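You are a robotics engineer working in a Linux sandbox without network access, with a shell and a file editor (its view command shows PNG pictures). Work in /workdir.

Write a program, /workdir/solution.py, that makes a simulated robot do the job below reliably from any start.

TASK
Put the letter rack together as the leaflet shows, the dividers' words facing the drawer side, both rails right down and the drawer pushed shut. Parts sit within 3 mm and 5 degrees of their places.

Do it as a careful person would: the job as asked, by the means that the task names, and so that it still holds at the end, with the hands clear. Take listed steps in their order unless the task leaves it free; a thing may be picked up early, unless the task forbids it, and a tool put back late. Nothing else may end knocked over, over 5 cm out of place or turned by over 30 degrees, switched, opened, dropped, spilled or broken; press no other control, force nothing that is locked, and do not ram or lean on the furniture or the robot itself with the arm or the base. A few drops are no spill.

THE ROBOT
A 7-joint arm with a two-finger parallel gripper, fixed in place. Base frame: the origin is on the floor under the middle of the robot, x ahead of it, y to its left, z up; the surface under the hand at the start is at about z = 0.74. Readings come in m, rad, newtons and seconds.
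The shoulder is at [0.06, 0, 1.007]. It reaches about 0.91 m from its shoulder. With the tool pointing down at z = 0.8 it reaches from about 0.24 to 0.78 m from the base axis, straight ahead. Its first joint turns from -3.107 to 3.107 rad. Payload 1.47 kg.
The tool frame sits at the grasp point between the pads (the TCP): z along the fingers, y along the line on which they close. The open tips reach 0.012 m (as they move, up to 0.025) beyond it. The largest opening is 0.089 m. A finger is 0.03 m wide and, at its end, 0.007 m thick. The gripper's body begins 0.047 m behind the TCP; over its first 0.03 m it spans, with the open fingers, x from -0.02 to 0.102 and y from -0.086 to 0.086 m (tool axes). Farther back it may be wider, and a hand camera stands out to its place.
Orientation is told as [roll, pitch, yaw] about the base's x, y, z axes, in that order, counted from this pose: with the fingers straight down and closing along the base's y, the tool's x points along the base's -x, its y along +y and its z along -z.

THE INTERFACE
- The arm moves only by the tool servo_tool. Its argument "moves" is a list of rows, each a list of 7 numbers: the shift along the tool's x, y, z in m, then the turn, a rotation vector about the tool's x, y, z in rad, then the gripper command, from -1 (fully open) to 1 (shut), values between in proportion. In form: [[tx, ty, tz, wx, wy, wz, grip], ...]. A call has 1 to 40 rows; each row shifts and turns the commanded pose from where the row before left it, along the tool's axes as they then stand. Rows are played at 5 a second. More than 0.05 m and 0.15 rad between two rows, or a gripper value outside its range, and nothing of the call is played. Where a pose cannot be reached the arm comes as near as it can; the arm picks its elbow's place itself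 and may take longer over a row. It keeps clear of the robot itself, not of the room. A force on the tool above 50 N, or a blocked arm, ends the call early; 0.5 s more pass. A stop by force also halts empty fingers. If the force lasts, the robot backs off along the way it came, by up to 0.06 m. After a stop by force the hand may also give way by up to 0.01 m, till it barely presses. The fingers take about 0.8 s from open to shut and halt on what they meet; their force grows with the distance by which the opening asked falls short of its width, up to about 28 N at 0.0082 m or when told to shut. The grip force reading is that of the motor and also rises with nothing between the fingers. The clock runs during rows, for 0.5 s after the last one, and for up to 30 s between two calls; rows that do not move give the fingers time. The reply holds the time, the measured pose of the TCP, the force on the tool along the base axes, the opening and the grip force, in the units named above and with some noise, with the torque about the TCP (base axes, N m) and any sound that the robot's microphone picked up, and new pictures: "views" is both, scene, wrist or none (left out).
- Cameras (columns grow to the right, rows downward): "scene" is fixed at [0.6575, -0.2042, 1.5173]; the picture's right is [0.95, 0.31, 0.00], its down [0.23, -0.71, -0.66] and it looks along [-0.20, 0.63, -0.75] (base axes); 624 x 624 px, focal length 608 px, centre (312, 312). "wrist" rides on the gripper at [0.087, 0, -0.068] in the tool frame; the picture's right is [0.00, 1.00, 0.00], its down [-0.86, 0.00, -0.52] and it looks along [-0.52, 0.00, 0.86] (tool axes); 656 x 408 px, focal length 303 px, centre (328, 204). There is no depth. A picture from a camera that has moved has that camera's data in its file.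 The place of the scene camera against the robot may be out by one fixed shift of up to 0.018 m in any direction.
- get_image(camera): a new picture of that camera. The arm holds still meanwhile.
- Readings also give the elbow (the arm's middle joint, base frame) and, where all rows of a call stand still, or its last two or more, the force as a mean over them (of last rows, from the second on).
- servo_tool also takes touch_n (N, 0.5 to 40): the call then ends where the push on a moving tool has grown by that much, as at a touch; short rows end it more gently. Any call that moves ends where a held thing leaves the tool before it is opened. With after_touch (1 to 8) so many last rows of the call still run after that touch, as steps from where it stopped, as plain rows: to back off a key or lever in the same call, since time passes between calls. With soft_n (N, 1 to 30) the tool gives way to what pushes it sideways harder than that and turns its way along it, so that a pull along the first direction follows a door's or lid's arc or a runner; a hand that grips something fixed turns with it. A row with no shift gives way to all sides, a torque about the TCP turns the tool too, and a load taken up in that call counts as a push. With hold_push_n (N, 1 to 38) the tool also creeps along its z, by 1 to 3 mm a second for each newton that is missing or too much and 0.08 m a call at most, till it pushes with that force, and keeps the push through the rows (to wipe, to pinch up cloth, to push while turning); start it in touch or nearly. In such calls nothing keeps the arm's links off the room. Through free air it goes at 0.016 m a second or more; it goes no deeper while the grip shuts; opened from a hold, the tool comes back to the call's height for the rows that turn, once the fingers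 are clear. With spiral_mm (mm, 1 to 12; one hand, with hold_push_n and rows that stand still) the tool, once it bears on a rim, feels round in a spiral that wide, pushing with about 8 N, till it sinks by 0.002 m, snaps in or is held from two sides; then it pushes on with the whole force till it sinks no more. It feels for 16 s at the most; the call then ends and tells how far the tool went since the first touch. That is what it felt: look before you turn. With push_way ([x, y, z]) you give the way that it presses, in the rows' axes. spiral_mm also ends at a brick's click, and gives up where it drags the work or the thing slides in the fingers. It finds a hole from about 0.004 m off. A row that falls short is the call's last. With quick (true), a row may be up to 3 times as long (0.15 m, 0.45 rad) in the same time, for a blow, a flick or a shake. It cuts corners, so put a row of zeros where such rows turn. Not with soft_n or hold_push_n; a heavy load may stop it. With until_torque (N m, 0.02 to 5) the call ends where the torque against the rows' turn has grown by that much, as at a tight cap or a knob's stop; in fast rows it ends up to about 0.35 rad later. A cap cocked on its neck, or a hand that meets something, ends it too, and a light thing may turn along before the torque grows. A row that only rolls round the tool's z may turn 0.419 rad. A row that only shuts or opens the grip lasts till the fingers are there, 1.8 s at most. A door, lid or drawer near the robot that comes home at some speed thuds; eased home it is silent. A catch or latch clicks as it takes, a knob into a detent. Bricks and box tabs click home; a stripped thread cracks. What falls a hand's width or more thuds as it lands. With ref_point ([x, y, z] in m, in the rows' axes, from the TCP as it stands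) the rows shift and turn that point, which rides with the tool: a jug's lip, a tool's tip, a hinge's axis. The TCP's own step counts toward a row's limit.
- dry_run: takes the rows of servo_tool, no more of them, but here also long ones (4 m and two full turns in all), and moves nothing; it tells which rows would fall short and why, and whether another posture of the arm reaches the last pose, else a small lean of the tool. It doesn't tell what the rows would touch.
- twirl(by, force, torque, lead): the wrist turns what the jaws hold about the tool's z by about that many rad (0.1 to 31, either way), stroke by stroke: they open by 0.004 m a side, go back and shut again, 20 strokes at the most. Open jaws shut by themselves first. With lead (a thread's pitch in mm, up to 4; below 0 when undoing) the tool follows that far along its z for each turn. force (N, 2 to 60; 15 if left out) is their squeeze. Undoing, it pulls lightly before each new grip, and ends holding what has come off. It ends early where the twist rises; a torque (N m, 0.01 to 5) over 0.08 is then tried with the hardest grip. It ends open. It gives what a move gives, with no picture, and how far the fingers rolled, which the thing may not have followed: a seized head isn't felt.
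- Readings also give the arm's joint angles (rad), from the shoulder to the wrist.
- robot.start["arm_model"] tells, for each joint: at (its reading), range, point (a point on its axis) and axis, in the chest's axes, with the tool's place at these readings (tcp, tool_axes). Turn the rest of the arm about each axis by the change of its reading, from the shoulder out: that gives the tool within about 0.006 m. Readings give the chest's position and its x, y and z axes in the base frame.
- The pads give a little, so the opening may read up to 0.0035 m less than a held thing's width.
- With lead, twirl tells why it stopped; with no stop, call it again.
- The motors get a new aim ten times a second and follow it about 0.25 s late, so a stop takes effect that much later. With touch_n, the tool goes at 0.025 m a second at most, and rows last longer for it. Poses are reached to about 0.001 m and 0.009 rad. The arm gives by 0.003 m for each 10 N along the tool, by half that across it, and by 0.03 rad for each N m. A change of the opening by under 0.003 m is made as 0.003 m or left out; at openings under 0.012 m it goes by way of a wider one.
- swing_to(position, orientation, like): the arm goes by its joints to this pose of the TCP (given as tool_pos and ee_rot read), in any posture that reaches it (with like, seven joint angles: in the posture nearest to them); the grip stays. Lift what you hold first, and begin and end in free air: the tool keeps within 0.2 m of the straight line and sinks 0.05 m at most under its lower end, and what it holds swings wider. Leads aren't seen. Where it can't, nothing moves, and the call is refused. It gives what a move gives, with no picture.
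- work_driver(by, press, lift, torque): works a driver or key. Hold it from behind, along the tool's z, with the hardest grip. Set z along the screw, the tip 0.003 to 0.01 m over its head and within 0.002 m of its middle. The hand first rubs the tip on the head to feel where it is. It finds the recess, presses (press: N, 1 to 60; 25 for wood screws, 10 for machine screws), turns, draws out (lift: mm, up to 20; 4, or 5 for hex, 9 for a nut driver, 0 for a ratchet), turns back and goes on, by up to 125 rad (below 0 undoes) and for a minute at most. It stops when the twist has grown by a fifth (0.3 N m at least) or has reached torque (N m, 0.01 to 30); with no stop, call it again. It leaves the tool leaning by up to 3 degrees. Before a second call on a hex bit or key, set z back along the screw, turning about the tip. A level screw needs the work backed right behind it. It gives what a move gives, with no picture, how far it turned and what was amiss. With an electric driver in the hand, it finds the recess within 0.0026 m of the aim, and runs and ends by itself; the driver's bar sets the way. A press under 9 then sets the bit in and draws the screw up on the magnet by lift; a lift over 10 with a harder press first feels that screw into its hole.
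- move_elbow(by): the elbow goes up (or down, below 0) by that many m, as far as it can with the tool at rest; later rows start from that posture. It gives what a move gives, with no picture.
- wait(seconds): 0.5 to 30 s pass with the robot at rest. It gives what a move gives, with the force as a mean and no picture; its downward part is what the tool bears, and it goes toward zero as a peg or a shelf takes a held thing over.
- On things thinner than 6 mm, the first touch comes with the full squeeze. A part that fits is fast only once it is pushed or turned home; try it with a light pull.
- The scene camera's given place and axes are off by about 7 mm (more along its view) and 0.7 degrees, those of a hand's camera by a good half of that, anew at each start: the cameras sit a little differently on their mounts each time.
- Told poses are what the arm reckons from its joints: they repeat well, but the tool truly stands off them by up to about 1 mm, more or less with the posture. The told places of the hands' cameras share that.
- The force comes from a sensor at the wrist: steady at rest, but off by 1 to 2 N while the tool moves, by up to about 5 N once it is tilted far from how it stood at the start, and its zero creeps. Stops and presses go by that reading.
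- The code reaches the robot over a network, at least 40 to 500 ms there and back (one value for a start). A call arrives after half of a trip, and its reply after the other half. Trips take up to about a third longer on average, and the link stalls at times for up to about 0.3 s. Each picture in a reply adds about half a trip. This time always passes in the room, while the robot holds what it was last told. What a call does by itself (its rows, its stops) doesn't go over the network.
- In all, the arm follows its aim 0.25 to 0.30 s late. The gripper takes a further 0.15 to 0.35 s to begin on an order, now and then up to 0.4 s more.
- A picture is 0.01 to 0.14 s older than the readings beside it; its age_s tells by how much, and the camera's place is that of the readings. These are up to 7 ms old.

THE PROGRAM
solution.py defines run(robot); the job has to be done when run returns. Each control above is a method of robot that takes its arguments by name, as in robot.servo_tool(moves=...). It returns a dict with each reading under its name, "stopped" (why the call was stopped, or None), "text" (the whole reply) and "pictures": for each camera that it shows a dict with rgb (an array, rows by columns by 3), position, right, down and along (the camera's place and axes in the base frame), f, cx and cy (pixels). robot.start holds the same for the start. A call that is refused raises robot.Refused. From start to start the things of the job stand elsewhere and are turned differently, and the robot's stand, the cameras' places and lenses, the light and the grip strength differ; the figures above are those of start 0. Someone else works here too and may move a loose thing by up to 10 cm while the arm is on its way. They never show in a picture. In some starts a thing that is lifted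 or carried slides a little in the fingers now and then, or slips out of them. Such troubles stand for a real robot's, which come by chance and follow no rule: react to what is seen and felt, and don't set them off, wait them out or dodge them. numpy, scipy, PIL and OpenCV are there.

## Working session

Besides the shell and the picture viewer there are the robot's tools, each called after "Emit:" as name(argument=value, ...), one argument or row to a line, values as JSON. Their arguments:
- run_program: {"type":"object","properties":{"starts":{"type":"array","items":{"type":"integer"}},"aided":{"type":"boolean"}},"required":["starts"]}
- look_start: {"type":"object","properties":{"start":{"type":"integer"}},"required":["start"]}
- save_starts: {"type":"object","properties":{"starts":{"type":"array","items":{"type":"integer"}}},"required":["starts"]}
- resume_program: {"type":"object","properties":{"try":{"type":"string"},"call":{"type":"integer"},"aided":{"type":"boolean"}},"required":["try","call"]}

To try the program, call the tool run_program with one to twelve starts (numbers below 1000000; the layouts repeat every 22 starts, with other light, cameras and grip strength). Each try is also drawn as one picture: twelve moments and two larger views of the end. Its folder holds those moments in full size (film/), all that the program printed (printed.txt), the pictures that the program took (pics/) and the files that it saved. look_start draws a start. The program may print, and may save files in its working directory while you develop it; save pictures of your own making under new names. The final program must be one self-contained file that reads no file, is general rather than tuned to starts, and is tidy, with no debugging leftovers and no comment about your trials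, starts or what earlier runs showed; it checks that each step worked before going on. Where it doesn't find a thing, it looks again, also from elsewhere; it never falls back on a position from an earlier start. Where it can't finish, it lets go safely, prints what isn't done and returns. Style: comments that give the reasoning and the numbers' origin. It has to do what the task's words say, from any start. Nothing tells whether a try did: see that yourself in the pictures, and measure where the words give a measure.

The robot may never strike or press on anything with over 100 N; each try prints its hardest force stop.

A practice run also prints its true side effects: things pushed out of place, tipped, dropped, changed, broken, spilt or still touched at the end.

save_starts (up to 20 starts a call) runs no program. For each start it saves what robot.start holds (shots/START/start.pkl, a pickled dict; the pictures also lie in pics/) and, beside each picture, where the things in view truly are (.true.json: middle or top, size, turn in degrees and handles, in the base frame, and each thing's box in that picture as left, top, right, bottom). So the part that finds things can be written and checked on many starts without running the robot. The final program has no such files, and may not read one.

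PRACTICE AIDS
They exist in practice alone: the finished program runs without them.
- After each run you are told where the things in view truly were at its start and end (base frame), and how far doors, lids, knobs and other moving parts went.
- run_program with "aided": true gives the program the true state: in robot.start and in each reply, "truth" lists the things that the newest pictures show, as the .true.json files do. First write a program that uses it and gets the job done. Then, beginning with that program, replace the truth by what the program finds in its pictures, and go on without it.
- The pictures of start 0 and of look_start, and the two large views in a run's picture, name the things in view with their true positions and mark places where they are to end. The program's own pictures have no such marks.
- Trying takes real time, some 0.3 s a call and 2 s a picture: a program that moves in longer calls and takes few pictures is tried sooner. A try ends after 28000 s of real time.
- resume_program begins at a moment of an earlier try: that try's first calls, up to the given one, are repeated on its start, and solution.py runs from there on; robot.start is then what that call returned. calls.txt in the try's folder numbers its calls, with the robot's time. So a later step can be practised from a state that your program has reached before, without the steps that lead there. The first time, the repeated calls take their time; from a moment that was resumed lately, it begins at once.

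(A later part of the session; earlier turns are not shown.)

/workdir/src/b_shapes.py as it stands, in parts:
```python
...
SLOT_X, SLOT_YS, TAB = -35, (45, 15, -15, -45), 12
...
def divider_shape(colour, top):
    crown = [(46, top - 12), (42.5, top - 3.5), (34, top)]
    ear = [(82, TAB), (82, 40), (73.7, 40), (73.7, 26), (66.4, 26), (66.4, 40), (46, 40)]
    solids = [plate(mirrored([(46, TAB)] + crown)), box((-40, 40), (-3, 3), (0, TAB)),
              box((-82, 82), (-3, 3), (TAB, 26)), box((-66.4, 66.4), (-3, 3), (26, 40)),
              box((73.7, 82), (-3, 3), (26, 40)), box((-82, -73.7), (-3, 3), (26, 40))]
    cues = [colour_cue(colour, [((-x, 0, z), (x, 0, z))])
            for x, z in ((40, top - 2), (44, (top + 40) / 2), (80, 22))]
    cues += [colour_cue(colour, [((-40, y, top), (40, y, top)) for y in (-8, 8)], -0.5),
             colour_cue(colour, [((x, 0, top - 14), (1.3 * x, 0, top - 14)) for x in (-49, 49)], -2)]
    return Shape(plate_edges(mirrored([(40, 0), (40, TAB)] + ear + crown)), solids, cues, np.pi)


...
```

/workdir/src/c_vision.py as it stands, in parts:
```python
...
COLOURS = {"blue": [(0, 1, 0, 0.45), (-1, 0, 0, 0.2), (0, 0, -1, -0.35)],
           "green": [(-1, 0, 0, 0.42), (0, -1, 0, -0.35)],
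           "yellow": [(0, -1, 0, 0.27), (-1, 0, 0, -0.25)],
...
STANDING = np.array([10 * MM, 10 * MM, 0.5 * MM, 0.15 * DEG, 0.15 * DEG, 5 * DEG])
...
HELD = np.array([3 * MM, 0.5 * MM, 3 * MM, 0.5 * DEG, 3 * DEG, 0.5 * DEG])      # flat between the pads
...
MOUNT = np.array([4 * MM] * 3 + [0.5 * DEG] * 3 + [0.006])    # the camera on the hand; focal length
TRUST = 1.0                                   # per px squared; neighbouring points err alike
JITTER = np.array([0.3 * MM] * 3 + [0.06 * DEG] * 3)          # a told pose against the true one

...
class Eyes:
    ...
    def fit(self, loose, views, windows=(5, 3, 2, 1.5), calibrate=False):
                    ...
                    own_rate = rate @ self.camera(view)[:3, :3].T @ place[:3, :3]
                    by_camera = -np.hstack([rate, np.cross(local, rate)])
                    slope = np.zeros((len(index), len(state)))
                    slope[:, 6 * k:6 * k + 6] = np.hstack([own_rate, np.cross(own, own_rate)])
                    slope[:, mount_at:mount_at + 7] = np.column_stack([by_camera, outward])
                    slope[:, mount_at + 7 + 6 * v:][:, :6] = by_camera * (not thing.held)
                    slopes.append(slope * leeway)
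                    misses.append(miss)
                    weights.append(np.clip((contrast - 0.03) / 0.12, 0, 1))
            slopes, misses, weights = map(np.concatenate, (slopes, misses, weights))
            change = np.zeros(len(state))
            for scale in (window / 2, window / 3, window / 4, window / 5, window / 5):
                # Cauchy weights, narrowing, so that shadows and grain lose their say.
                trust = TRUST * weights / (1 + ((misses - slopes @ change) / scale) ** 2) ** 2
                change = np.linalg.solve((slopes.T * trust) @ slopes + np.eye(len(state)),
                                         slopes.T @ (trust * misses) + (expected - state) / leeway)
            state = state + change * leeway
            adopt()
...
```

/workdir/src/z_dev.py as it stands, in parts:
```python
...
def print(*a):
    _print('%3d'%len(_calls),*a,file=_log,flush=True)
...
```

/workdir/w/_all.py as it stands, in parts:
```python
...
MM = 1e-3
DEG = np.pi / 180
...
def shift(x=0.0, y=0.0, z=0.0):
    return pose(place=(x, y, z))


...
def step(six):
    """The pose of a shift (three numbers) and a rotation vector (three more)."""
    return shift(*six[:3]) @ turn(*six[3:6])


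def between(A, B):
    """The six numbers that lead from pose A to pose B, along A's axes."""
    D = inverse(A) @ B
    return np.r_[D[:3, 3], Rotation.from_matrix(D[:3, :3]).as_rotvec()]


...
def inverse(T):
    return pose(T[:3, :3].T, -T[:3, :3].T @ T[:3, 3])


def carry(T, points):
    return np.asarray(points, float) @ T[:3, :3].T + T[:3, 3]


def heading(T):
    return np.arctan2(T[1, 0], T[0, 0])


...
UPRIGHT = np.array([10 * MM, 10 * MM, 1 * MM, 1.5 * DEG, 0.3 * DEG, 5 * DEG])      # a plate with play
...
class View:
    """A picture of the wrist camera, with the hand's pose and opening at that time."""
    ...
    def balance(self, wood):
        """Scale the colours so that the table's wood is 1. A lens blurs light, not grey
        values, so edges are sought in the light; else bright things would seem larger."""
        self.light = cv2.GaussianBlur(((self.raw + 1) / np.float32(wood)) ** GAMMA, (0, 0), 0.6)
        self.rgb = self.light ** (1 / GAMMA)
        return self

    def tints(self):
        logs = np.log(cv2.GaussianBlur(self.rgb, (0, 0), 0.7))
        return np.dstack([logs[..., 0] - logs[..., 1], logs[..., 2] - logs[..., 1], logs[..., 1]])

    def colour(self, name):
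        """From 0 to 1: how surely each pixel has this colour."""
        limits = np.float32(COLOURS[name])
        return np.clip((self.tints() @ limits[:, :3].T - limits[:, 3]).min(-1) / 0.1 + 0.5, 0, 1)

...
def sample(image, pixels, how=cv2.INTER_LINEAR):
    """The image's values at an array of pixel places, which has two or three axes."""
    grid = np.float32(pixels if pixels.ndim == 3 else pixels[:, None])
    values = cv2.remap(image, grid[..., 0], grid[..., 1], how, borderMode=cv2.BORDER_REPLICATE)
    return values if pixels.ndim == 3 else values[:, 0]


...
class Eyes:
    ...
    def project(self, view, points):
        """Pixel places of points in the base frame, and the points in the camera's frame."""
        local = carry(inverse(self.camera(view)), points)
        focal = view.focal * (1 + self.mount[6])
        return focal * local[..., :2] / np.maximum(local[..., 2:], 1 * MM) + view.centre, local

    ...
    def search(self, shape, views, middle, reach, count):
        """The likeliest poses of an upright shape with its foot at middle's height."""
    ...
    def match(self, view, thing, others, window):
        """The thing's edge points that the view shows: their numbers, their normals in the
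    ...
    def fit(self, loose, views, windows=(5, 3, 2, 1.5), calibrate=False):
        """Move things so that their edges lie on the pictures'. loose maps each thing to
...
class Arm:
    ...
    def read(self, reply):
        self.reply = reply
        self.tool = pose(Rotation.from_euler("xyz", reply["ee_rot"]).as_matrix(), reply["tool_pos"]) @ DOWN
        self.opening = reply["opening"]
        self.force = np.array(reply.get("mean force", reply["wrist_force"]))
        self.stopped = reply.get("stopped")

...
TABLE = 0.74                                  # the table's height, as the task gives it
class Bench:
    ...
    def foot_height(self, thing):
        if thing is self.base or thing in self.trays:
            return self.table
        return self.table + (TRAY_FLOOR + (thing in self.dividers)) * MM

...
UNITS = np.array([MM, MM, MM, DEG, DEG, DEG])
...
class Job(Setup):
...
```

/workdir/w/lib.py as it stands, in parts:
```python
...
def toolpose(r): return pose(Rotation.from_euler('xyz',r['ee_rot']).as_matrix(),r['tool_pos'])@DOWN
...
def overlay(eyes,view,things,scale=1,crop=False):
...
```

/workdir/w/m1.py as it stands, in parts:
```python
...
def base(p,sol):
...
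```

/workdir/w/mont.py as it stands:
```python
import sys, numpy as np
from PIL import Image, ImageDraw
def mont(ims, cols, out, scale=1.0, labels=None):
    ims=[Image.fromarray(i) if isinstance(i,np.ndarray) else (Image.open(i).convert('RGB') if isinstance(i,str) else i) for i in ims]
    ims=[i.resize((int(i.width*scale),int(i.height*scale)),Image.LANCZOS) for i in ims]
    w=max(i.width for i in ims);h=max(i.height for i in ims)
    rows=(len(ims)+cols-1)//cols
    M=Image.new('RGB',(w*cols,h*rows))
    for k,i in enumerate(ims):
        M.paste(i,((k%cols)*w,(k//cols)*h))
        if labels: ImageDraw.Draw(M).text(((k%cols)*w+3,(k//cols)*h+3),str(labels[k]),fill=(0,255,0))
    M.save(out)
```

```bash
cd /workdir/w && cat > ctx.py <<'EOF'
from lib import *
np.set_printoptions(linewidth=200,suppress=True,precision=3)
def load(start,run=None):
    d=sorted(glob.glob(f'/workdir/runs/{run or "*"}_start{start}'))[-1]
    L=pickle.load(open(d+'/log.pkl','rb'))
    class R: start=L['start']
    if 'arm_model' not in R.start or 'scene' not in (R.start.get('pictures') or {}):
        st=pickle.load(open('/workdir/shots/0/start.pkl','rb')); R.start={**st,**R.start,'pictures':st['pictures']}
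    J=Job(R); J.wood=L['wood']
    def view(c):
        r=L['calls'][c-1][2]; v=View(r['pictures']['wrist'],toolpose(r),r['opening']).balance(L['wood']); v.call=c; return v
    def state(c,k=0,when='before'):
        f=[f for f in L['fits'] if f['call']==c][k]
        J.eyes.mount=f['mount'].copy()
        for t in J.things: t.at,t.held=f[when][t.name]
        J.table=J.base.at[2,3] if J.base.at is not None else TABLE
        return f
    return L,J,view,state
def save(*ims):
    H=max(i.shape[0] for i in ims); W=max(i.shape[1] for i in ims)
    ims=[np.pad(i,((0,H-i.shape[0]),(0,W-i.shape[1]),(0,0))) for i in ims]
    n=max(1,1400//W)
    while len(ims)%n and len(ims)>n: ims.append(ims[0]*0)
    cv2.imwrite('/workdir/w/o.png',np.vstack([np.hstack(ims[k:k+n]) for k in range(0,len(ims),n)])[...,::-1])
EOF
cat > t5.py <<'EOF'
from ctx import *
ims=[]
for s,c in ((26,45),(34,79)):
    L,J,view,state=load(s); state(c); v=view(c); g=J.dividers[1]
    for t in J.dividers+J.trays: print(t.name,t.at[:3,3]/MM,heading(t.at)/DEG)
    for p,sc in J.eyes.search(g.shape,[v],np.r_[g.at[:2,3],J.foot_height(g)],0.025,3):
        g.at=p; q=J.eyes.fit({g:UPRIGHT},[v]); print(p[:3,3]/MM,heading(p)/DEG,sc,q,g.at[:3,3]/MM,heading(g.at)/DEG)
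    ims+= [overlay(J.eyes,v,[g]),np.uint8(255*np.dstack([v.colour('red'),v.colour('green'),v.colour('blue')]))]
save(*ims)
EOF
python t5.py
```

```text
blue divider [496.283 430.307 768.802] -48.32172001977728
green divider [380.206 619.145 747.249] 133.47254587499498
yellow divider [259.877 505.157 747.219] -46.45082713720237
red divider [300.216 543.13  747.579] 133.61972807805654
divider tray [327.878 569.983 739.406] 133.66577932902058
fittings tray [725.618 208.105 739.838] 126.5322076607795
[380.206 625.145 746.961] 133.97101386147193 0.10199612540167731 [np.float64(0.8035714285714286)] [380.758 622.733 747.348] 133.60535112607383
[389.206 637.145 746.961] 147.36811524761913 0.06620530824403505 [np.float64(0.26356589147286824)] [392.701 636.887 746.982] 147.2705980078061
blue divider [378.869 237.07  770.374] -163.31236025316323
green divider [322.806 645.615 747.567] 128.16180532262368
yellow divider [193.983 543.385 746.758] -51.97662456968771
red divider [236.125 577.043 747.422] 128.28397738605244
divider tray [270.187 601.526 739.521] 129.4224212550834
fittings tray [701.37  242.41  739.732] 121.24749001955882
[325.806 651.615 746.556] 129.50531339942285 0.12755584716796875 [np.float64(0.7785388127853882)] [324.772 652.051 746.955] 129.12963681067427
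[337.806 663.615 746.556] 142.90241478557004 0.0705461630950103 [np.float64(0.3802469135802469)] [336.614 664.361 746.654] 141.23735579979504
[343.806 648.615 746.556] 125.03961293737379 0.05474722063219225 [np.float64(0.2741228070175439)] [340.937 650.73  746.508] 124.8000772301632
```

View /workdir/w/o.png

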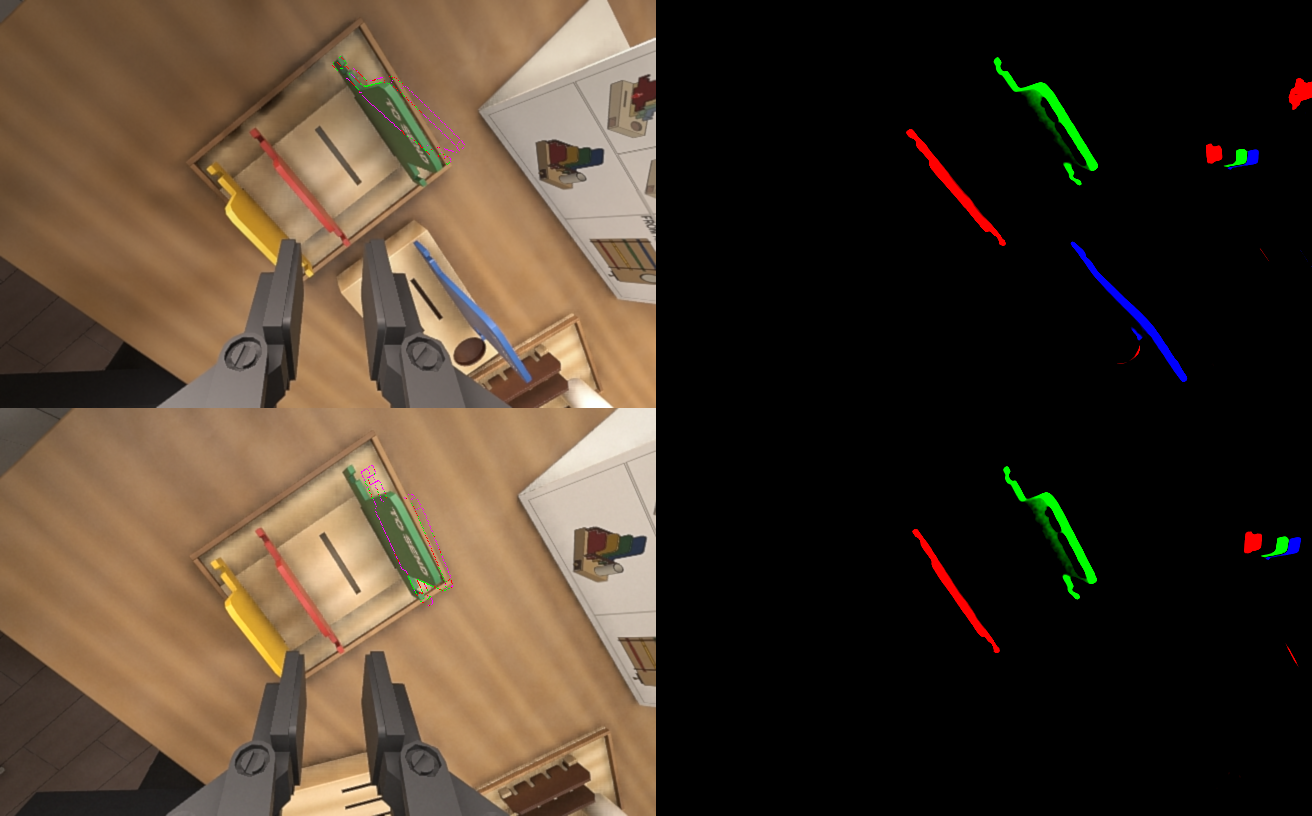

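```bash
cd /workdir/w && cat > t6.py <<'EOF'
from ctx import *
ims=[]
for s,c in ((26,25),(34,49)):
    L,J,view,state=load(s); state(c,0,'after'); v=view(c); g=J.dividers[0]
    im=overlay(J.eyes,v,[g,J.base],4); ims.append(im[0:1300,1312-340:1312+340])
save(*ims)
for s,c in ((26,45),(34,79),(26,48),(34,82)):
    L,J,view,state=load(s); state(c if c in(45,79) else c); v=view(c); g=J.dividers[1]
    p=carry(g.at,np.array([[x,-3,z] for x in(-30,0,30) for z in(30,50,70)])*MM); print(np.round(np.percentile(sample(v.tints(),J.eyes.project(v,p)[0]),[0,50,100],axis=0),2).tolist())
EOF
python t6.py
```

```text
[[-0.41, -0.19, -0.54], [-0.37, -0.17, -0.46], [-0.33, -0.16, -0.4]]
[[-0.41, -0.19, -0.4], [-0.36, -0.16, -0.3], [-0.32, -0.14, -0.27]]
[[-0.5, -0.24, -0.83], [-0.42, -0.2, -0.57], [-0.35, -0.18, -0.45]]
[[-0.49, -0.24, -0.88], [-0.39, -0.21, -0.5], [-0.18, -0.04, -0.42]]
```

View /workdir/w/o.png

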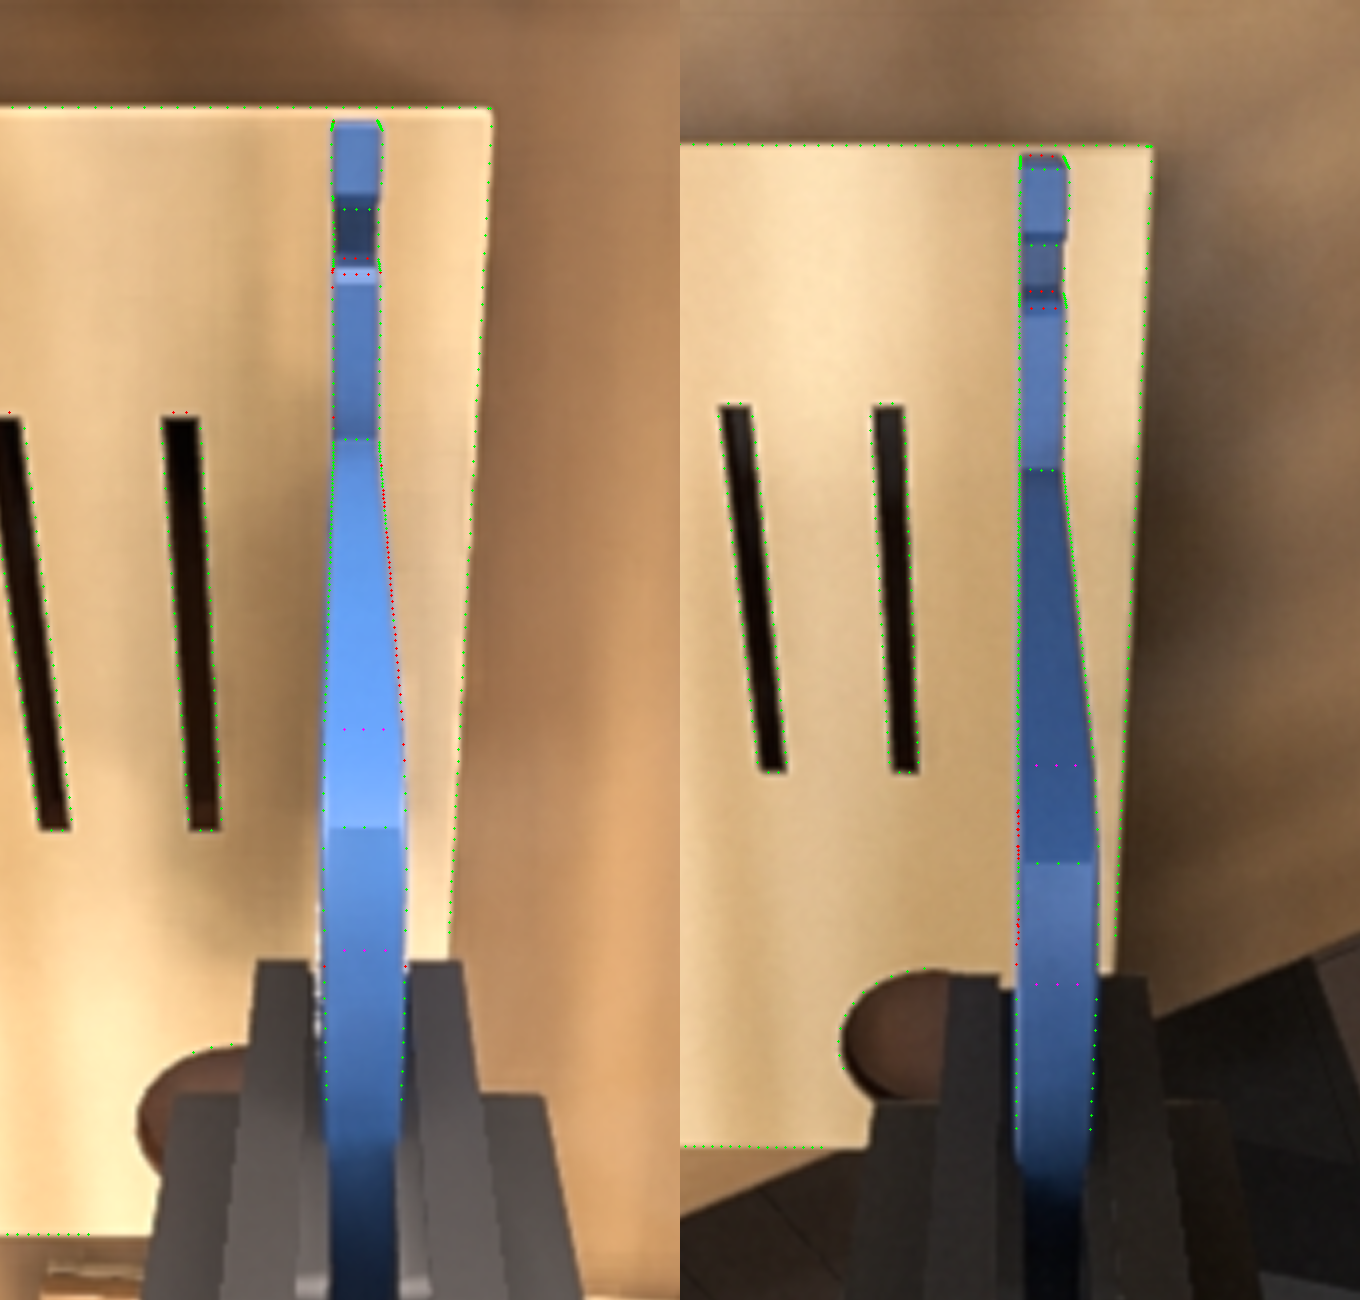

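```bash
cd /workdir/w && cat > t7.py <<'EOF'
from ctx import *
L,J,view,state=load(sys.argv[1]); aim=toolpose(L['start'])
for i,(n,k,r) in enumerate(L['calls'],1):
    for row in k['moves']: aim=aim@step(np.array(row[:6]))
    T=toolpose(r); e=between(aim,T)
    if i%2==0 or i>44: print(i,len(k['moves']),((T[:3,3]-aim[:3,3])/MM).round(1),(aim[:3,:3]@e[3:]/DEG).round(2),(r['stopped'] or '')[:20],np.round(r['wrist_force'],1))
    if i>=int(sys.argv[2]): break
EOF
python t7.py 34 56
```

```text
2 2 [-0.4  0.5  0.2] [-0.18 -0.16  0.05]  [0.1 0.3 0. ]
4 2 [0.2 0.9 0. ] [-0.   -0.11 -0.14]  [0.2 0.4 0.1]
6 2 [0.5 1.  0.7] [ 0.  -0.   0.1]  [0.3 0.1 0.2]
8 1 [-0.1  2.3 -0.3] [0.23 0.28 0.01]  [-0.2  0.  -0.2]
10 17 [0.  2.5 0.1] [ 0.05  0.07 -0.04]  [-0.1  0.1  0.1]
12 17 [-0.4  2.   0.1] [-0.15  0.    0.23]  [-0.1  0.2 -0.3]
14 1 [-0.1  2.   0.3] [-0.05 -0.05  0.01]  [-0.1  0.2 -0.1]
16 13 [0.1 2.4 0.5] [-0.02  0.06 -0.08]  [ 0.   0.1 -0.1]
18 1 [-0.5  1.5  0.1] [-0.02  0.06 -0.08]  [-0.1  0.1  0. ]
20 7 [-1.1  1.4  0.3] [-0.12 -0.    0.21]  [0.1 0.  0. ]
22 1 [-1.2  1.5  0.5] [-0.21 -0.08  0.21]  [-0.1  0.1 -0.1]
24 1 [-1.5  0.6  0.1] [-0.32  0.22 -0.03]  [-0.3  0.2 -0.1]
26 22 [4.1 2.5 3.1] [ 0.32 -0.44 -0.43]  [6.1 2.7 2.9]
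28 2 [0.8 1.3 1.5] [ 0.02  0.1  -0.15]  [0.2 0.1 0.2]
30 2 [0.3 1.3 0.5] [-0.04 -0.11 -0.03]  [ 0.   0.1 -0.1]
32 7 [-0.3  0.9  0.6] [0.09 0.19 0.09]  [-0.2 -0.1  0.1]
34 23 [4.  4.8 3.8] [ 0.67 -0.56 -0.14]  [6.3 4.3 1.3]
36 2 [0.  1.8 1.7] [0.02 0.1  0.09]  [ 0.  -0.1  0. ]
38 2 [0.7 1.5 1.3] [0.21 0.04 0.01]  [ 0.1  0.2 -0.1]
40 17 [1.2 2.  1.1] [-0.03 -0.06 -0.14]  [0.5 0.2 0.5]
42 4 [0.1 1.9 0.4] [0.01 0.07 0.04]  [0.  0.2 0. ]
44 1 [0.3 2.5 1.4] [-0.07 -0.06  0.04]  [ 0.1  0.2 -0.1]
45 10 [0.6 2.4 0.5] [0.01 0.01 0.04]  [0.1 0.1 0. ]
46 1 [0.1 1.9 0.3] [-0.16  0.24 -0.07]  [-1.2 -0.9  0.1]
47 5 [1.5 2.  1. ] [ 0.01 -0.07  0.04]  [ 0.   0.2 -0.5]
48 24 [-0.3  1.1  0.4] [-0.12  0.2  -0.08]  [ 0.2  0.1 -0.7]
49 2 [-0.1  1.6  0.4] [-0.12  0.2  -0.08]  [ 0.   0.2 -0.5]
50 5 [-0.3  2.5  0.7] [ 0.18 -0.07 -0.16]  [ 0.   0.2 -0.5]
51 2 [-0.2  2.4  0.4] [ 0.18 -0.07 -0.16]  [ 0.   0.1 -0.5]
52 1 [-0.   2.3  0.8] [ 0.12  0.27 -0.17]  [ 0.   0.2 -0.6]
53 6 [0.5 2.2 3.2] [ 0.12  0.27 -0.17] stopped in row 5: th [-0.1  0.1  0.1]
54 4 [0.7 2.3 4.2] [ 0.03  0.37 -0.17]  [0.2 0.1 2.3]
55 4 [0.4 2.4 4.1] [ 0.25  0.43 -0.16]  [-0.1  0.8  2.5]
56 4 [0.4 2.7 4.2] [ 0.25  0.43 -0.28]  [-0.2  1.2  2.5]
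```

```bash
cd /workdir && python - <<'EOF'
import re
p='src/b_shapes.py'; s=open(p).read()
s=s.replace("ear = [(82, TAB), (82, 40), (73.7, 40), (73.7, 26), (66.4, 26), (66.4, 40), (46, 40)]",
"notch = [(75.7, 40), (73.7, 38), (73.7, 26), (66.4, 26), (66.4, 38), (64.4, 40)]\n    ear = [(82, TAB), (82, 40), *notch, (46, 40)]")
open(p,'w').write(s)
p='src/c_vision.py'; s=open(p).read()
s=s.replace('"green": [(-1, 0, 0, 0.42), (0, -1, 0, -0.35)],','"green": [(-1, 0, 0, 0.22), (-1, -1, 0, 0.2)],')
s=s.replace("""                    weights.append(np.clip((contrast - 0.03) / 0.12, 0, 1))
""","""                    # The points of one edge err alike, so a long edge counts for ALIKE at most.
                    numbers = thing.shape.numbers[index]
                    crowd = np.bincount(numbers, minlength=1)[numbers]
                    weights.append(np.clip((contrast - 0.03) / 0.12, 0, 1) / (1 + crowd / ALIKE))
""")
s=s.replace("TRUST = 1.0                                   # per px squared; neighbouring points err alike\n","TRUST, ALIKE = 6.0, 4                         # an edge point's weight per px squared; see Eyes.fit\n")
open(p,'w').write(s)
EOF
cd w && cat > t8.py <<'EOF'
from ctx import *
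import lib
for s in (26,34):
    L,J,view,state=load(s,'010')
    for TR,AL in ((1,1e9),(6,4),(10,2)):
        lib.TRUST,lib.ALIKE=TR,AL
        c0={26:23,34:49}[s]; state(c0); g=J.dividers[0]; ref=g.at
        for c in (c0,c0+2):
            state(c); g.at=ref; b=J.base.at
            q=J.eyes.fit({g:HELD,J.base:STANDING},[view(c)]); print(s,TR,c,np.round(q,2),between(ref,g.at)/UNITS,between(b,J.base.at)/UNITS)
        c={26:32,34:66}[s]; state(c)
        q=J.eyes.fit({g:UPRIGHT+[0,0,2*MM,0,DEG,0],J.base:STANDING},[view(c)]); print('   check',np.round(q,2),between(J.base.at@shift(-.035,.045,.03),g.at)/UNITS)
EOF
python t8.py; python t5.py | grep '^\['
```

```text
26 1 23 [0.81 0.96] [-0.51  -0.148 -2.922 -0.024  0.786 -0.106] [-0.547  0.077  0.277  0.042 -0.015  0.022]
26 1 25 [0.77 0.91] [-0.447 -0.235 -2.898  0.122  0.72   0.159] [ 0.057 -0.099  0.321  0.055 -0.035  0.029]
   check [0.77 0.97] [ 2.148 -0.453 -1.308 -0.314 -0.746 -0.368]
26 6 23 [0.71 0.98] [ 0.046 -0.176  1.153  0.072 -0.335 -0.177] [-0.453 -0.078  0.574 -0.003  0.044  0.041]
26 6 25 [0.71 0.95] [-0.681 -0.422 -3.212  0.06   0.876  0.105] [ 0.02  -0.3    0.732 -0.019  0.027 -0.02 ]
   check [0.69 0.97] [ 0.209 -0.372 -0.514 -0.245 -0.137 -0.283]
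26 10 23 [0.71 0.97] [ 0.052 -0.184  1.157  0.071 -0.338 -0.184] [-0.401 -0.086  0.562 -0.     0.042  0.04 ]
26 10 25 [0.7  0.95] [-0.684 -0.425 -3.299  0.058  0.897  0.107] [ 0.022 -0.283  0.733 -0.015  0.027  0.007]
   check [0.7  0.97] [ 0.211 -0.386 -0.499 -0.253 -0.143 -0.295]
34 1 49 [0.86 0.98] [ 0.638 -0.686 -1.41  -0.217  0.215 -0.029] [ 0.377 -0.449  0.094 -0.008 -0.038  0.082]
34 1 51 [0.74 0.97] [-0.034 -0.016 -2.27  -0.042  0.568  0.239] [-0.112  0.101 -0.014  0.013  0.042  0.02 ]
   check [0.82 0.93] [ 0.452 -0.061  0.707 -0.186 -0.31   0.271]
34 6 49 [0.9  0.98] [ 0.137 -0.567 -1.35  -0.163  0.381  0.065] [ 0.438 -0.375  0.313 -0.013  0.024  0.113]
34 6 51 [0.74 0.97] [-0.241 -0.063 -2.094 -0.058  0.602  0.216] [-0.133  0.124  0.145 -0.01   0.113  0.075]
   check [0.84 0.93] [ 0.508  0.042  0.755 -0.118 -0.306  0.176]
34 10 49 [0.91 0.98] [ 0.127 -0.559 -1.232 -0.165  0.356  0.07 ] [ 0.46  -0.365  0.314 -0.011  0.028  0.123]
34 10 51 [0.76 0.97] [-0.284 -0.024 -2.207 -0.043  0.646  0.232] [-0.123  0.128  0.148 -0.011  0.114  0.078]
   check [0.84 0.93] [ 0.518  0.054  0.762 -0.11  -0.3    0.171]
[380.206 622.145 746.961] 133.97101386147193 0.7963203223975929 [np.float64(0.8076923076923077)] [380.627 622.693 747.99 ] 133.62461997219975
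[325.806 651.615 746.556] 129.50531339942285 0.8209032625765413 [np.float64(0.7878787878787878)] [324.698 652.023 747.225] 129.15159988322523
```

```bash
cd /workdir/w && cat > t9.py <<'EOF'
from ctx import *
ims=[]
for s in (26,34):
    L,J,view,state=load(s,'010')
    c0={26:23,34:49}[s]; state(c0); g=J.dividers[0]; ref=g.at
    for c in (c0,c0+2):
        state(c); g.at=ref; v=view(c)
        idx,n,miss,con=J.eyes.match(v,g,J.things,3)
        out=[]
        for k in np.unique(g.shape.numbers[idx]):
            m=g.shape.numbers[idx]==k; p=g.shape.points[idx][m].mean(0)/MM; w=g.shape.ways[idx][m][0]
            if abs(w[1])>.9: out.append('(%.0f,%.0f) %.1f/%.2f'%(p[0],p[2],np.median(miss[m]*n[m,1]),np.median(con[m])))
        print(s,c,*out)
        ims.append(overlay(J.eyes,v,[g],4)[0:1200,1312-130:1312+200])
save(*ims)
EOF
python t9.py
```

```text
26 23 (42,130) 0.6/0.47 (34,134) 1.5/0.17 (-34,134) -0.1/0.03 (-42,130) -0.5/0.45 (-46,122) 0.2/0.01 (-46,40) -1.2/0.43 (-64,40) -2.5/0.68 (-66,38) -1.5/1.18 (-66,26) 1.5/1.21 (-74,38) -0.2/0.16 (-76,40) 0.6/0.57
26 25 (-34,134) -0.3/0.02 (-42,130) -0.8/0.42 (-46,122) -0.6/0.02 (-46,40) -1.4/0.41 (-64,40) -2.6/0.63 (-66,38) -1.6/1.09 (-66,26) 1.4/1.15 (-74,38) -0.4/0.21 (-76,40) 0.4/0.59
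34 49 (-34,134) -0.0/0.03 (-42,130) 0.9/0.30 (-46,122) 1.5/0.04 (-46,40) 0.1/0.47 (-64,40) -1.4/0.22 (-66,38) -0.1/0.44 (-66,26) -1.0/0.30 (-76,40) 2.3/0.54
34 51 (-34,134) -1.6/0.04 (-42,130) 0.1/0.34 (-46,122) 1.6/0.02 (-46,40) -0.4/0.51 (-64,40) -1.9/0.23 (-66,38) -0.7/0.48 (-66,26) -1.6/0.32 (-76,40) 1.7/0.51 (-82,40) 0.3/0.47 (-82,12) -0.6/0.44
```

View /workdir/w/o.png

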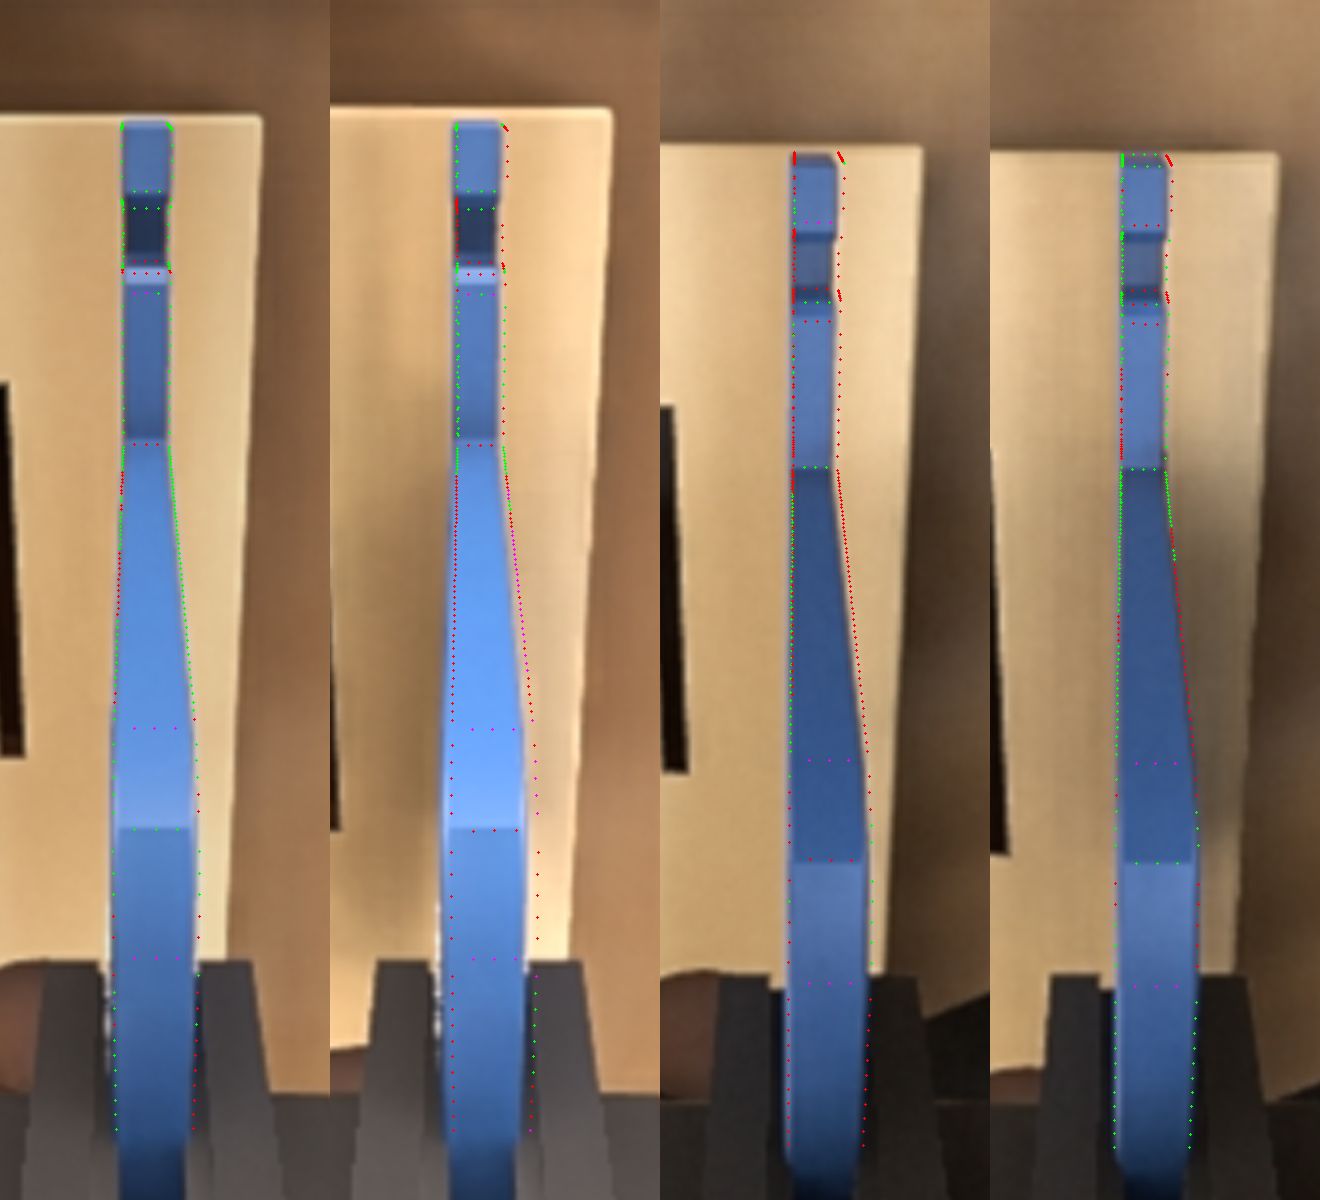

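```bash
cd /workdir/w && cat > t10.py <<'EOF'
from ctx import *
L,J,view,state=load(34,'010')
D=[]
for i,(n,k,r) in enumerate(L['calls'],1):
    if r.get('pictures'):
        v=view(i); D.append(between(J.lens,inverse(v.tool)@v.told)/UNITS)
print(np.mean(D,0),np.std(D,0),len(D)); print({k:x for k,x in r['pictures']['wrist'].items() if k!='rgb'})
print(J.lens)
print([k for k in r])
EOF
python t10.py
```

```text
[-0.839 -0.932 -0.304  0.058 -0.019  0.018] [0.769 0.329 0.174 0.041 0.045 0.028] 19
{'position': array([0.268, 0.717, 0.99 ]), 'right': array([0.776, 0.631, 0.   ]), 'down': array([ 0.542, -0.667,  0.511]), 'along': array([ 0.323, -0.397, -0.86 ]), 'f': 302.6, 'cx': 328.0, 'cy': 204.0, 'age_s': 0.041}
[[ 0.    -0.855 -0.518  0.086]
 [ 1.     0.     0.001  0.001]
 [-0.    -0.518  0.855 -0.068]
 [ 0.     0.     0.     1.   ]]
['stopped', 'text', 't', 'tool_pos', 'ee_rot', 'wrist_force', 'mean force', 'wrist_torque', 'opening', 'finger_force', 'joint angles', 'elbow', "joints allow a turn about the tool's z of", 'chest position', 'chest axes', 'pictures']
```

```bash
cd /workdir/w && cat > t10.py <<'EOF'
from ctx import *
for s in (34,26):
  L,J,view,state=load(s,'010')
  for i,(n,k,r) in enumerate(L['calls'],1):
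    if r.get('pictures'):
        v=view(i); T=inverse(v.tool)@v.told
        d=(v.told[:3,3]-carry(v.tool,[.087,0,-.068]))/MM
        print(i,T[:3,3]/MM,'world',d.round(2),r['pictures']['wrist']['position'].tolist(),r['ee_rot'])
EOF
python t10.py
```

```text
2 [ 87.172  -0.678 -66.94 ] world [ 0.33  0.95 -0.78] [0.5973, 0.2944, 1.1771] [0.005, 0.601, -2.642]
4 [ 87.517  -0.183 -67.064] world [ 0.37  0.9  -0.48] [0.3921, 0.5164, 1.1772] [0.002, 0.601, -2.147]
6 [ 87.179   0.114 -67.215] world [ 0.16  0.58 -0.55] [0.1049, 0.6123, 1.1778] [0.0, 0.6, -1.644]
9 [ 86.138  -0.58  -67.496] world [ 0.17  1.05 -0.46] [0.5948, 0.3253, 1.0826] [-0.047, -0.019, 2.016]
11 [ 87.551  -0.293 -67.378] world [ 0.27  0.67 -0.5 ] [0.5994, 0.5288, 1.109] [0.002, 0.201, -2.367]
13 [ 86.779   1.191 -67.756] world [ 0.74  0.97 -0.18] [0.3972, 0.5238, 1.0825] [0.047, -0.021, -0.468]
21 [ 86.771   1.007 -67.609] world [ 0.9   0.51 -0.39] [0.3632, 0.4515, 1.0534] [0.0, -0.007, -0.829]
30 [ 86.934   0.938 -67.458] world [ 0.74  0.59 -0.54] [0.36, 0.4549, 1.0518] [0.004, -0.003, -0.824]
38 [ 87.026   1.106 -67.621] world [ 0.79  0.78 -0.37] [0.2433, 0.3509, 1.0527] [0.005, 0.002, -0.814]
41 [ 87.112   0.98  -67.521] world [ 0.7   0.7  -0.47] [0.1742, 0.6694, 1.0381] [0.007, 0.002, -0.901]
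43 [ 87.2     1.102 -67.549] world [ 0.74  0.85 -0.45] [0.2423, 0.7164, 1.0087] [0.003, 0.004, -0.899]
49 [ 86.991  -0.996 -67.553] world [-0.27  0.96 -0.45] [0.4554, 0.2607, 1.0268] [0.0, 0.051, -2.853]
51 [ 87.221  -0.719 -67.541] world [ 0.03  0.76 -0.45] [0.4565, 0.2618, 0.9914] [0.0, 0.051, -2.853]
66 [ 87.267  -0.614 -67.476] world [ 0.08  0.66 -0.53] [0.466, 0.2633, 1.0311] [0.0, -0.01, -2.852]
69 [ 86.915   0.721 -67.799] world [ 0.62  0.38 -0.2 ] [0.0881, 0.6024, 0.9872] [0.002, 0.0, -0.901]
71 [ 86.807   0.95  -67.599] world [ 0.87  0.44 -0.4 ] [0.1605, 0.6579, 0.957] [0.001, 0.0, -0.901]
79 [ 87.404   0.767 -67.394] world [ 0.76  0.64 -0.37] [0.2185, 0.651, 1.1027] [0.14, 0.265, -1.426]
82 [ 86.934   0.793 -67.595] world [ 0.67  0.44 -0.4 ] [0.1986, 0.6592, 1.0189] [0.01, 0.0, -0.908]
84 [ 87.113   1.245 -67.492] world [ 0.89  0.88 -0.51] [0.2675, 0.7172, 0.9902] [0.0, 0.007, -0.888]
2 [ 86.826  -1.863 -67.341] world [-1.77  0.63 -0.65] [0.1896, 0.5966, 1.1756] [0.003, 0.6, -1.787]
4 [ 86.313  -1.378 -67.804] world [-1.34  0.57 -0.55] [0.4594, 0.4601, 1.176] [-0.003, 0.6, -2.293]
6 [ 85.422  -0.966 -68.131] world [-1.63  0.43 -0.78] [0.63, 0.2115, 1.1762] [0.0, 0.598, -2.787]
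8 [ 88.178  -0.307 -67.8  ] world [-1.17  0.33 -0.2 ] [0.3606, 0.447, 1.0911] [-0.002, 0.0, -0.527]
10 [ 86.08   -1.445 -67.748] world [-1.64  0.48 -0.25] [0.5957, 0.4719, 1.0907] [0.002, -0.004, -2.422]
12 [ 85.007   1.117 -67.534] world [-1.79  1.41 -0.47] [0.5434, 0.2414, 1.0912] [-0.003, 0.002, 1.964]
15 [ 88.111  -0.949 -67.72 ] world [-1.45  0.18 -0.29] [0.2199, 0.6003, 1.0375] [0.014, 0.0, -0.831]
17 [ 88.189  -0.521 -67.424] world [-1.2   0.51 -0.57] [0.2885, 0.6617, 1.0091] [0.0, 0.002, -0.813]
23 [ 87.988  -0.281 -67.35 ] world [-0.89  0.57 -0.6 ] [0.4414, 0.4885, 1.0288] [0.002, 0.054, -0.834]
25 [ 88.002  -0.957 -67.27 ] world [-1.4   0.12 -0.69] [0.439, 0.4899, 0.9936] [0.005, 0.042, -0.833]
32 [ 87.964  -0.84  -67.807] world [-1.27  0.16 -0.21] [0.4328, 0.4981, 1.0328] [0.002, -0.017, -0.84]
35 [ 88.257  -0.5   -67.452] world [-1.23  0.56 -0.56] [0.1406, 0.5221, 0.9849] [0.011, -0.005, -0.805]
37 [ 88.122  -0.792 -67.676] world [-1.35  0.27 -0.33] [0.2075, 0.5866, 0.9566] [0.0, -0.002, -0.812]
45 [ 87.357  -1.488 -67.524] world [-1.45  0.31 -0.6 ] [0.2697, 0.6252, 1.1003] [0.166, 0.25, -1.422]
48 [ 88.051  -0.482 -67.578] world [-1.07  0.43 -0.43] [0.2521, 0.6194, 1.0184] [0.003, -0.002, -0.81]
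50 [ 88.085  -0.565 -67.654] world [-1.13  0.44 -0.37] [0.3144, 0.6834, 0.9878] [0.025, -0.007, -0.846]
```

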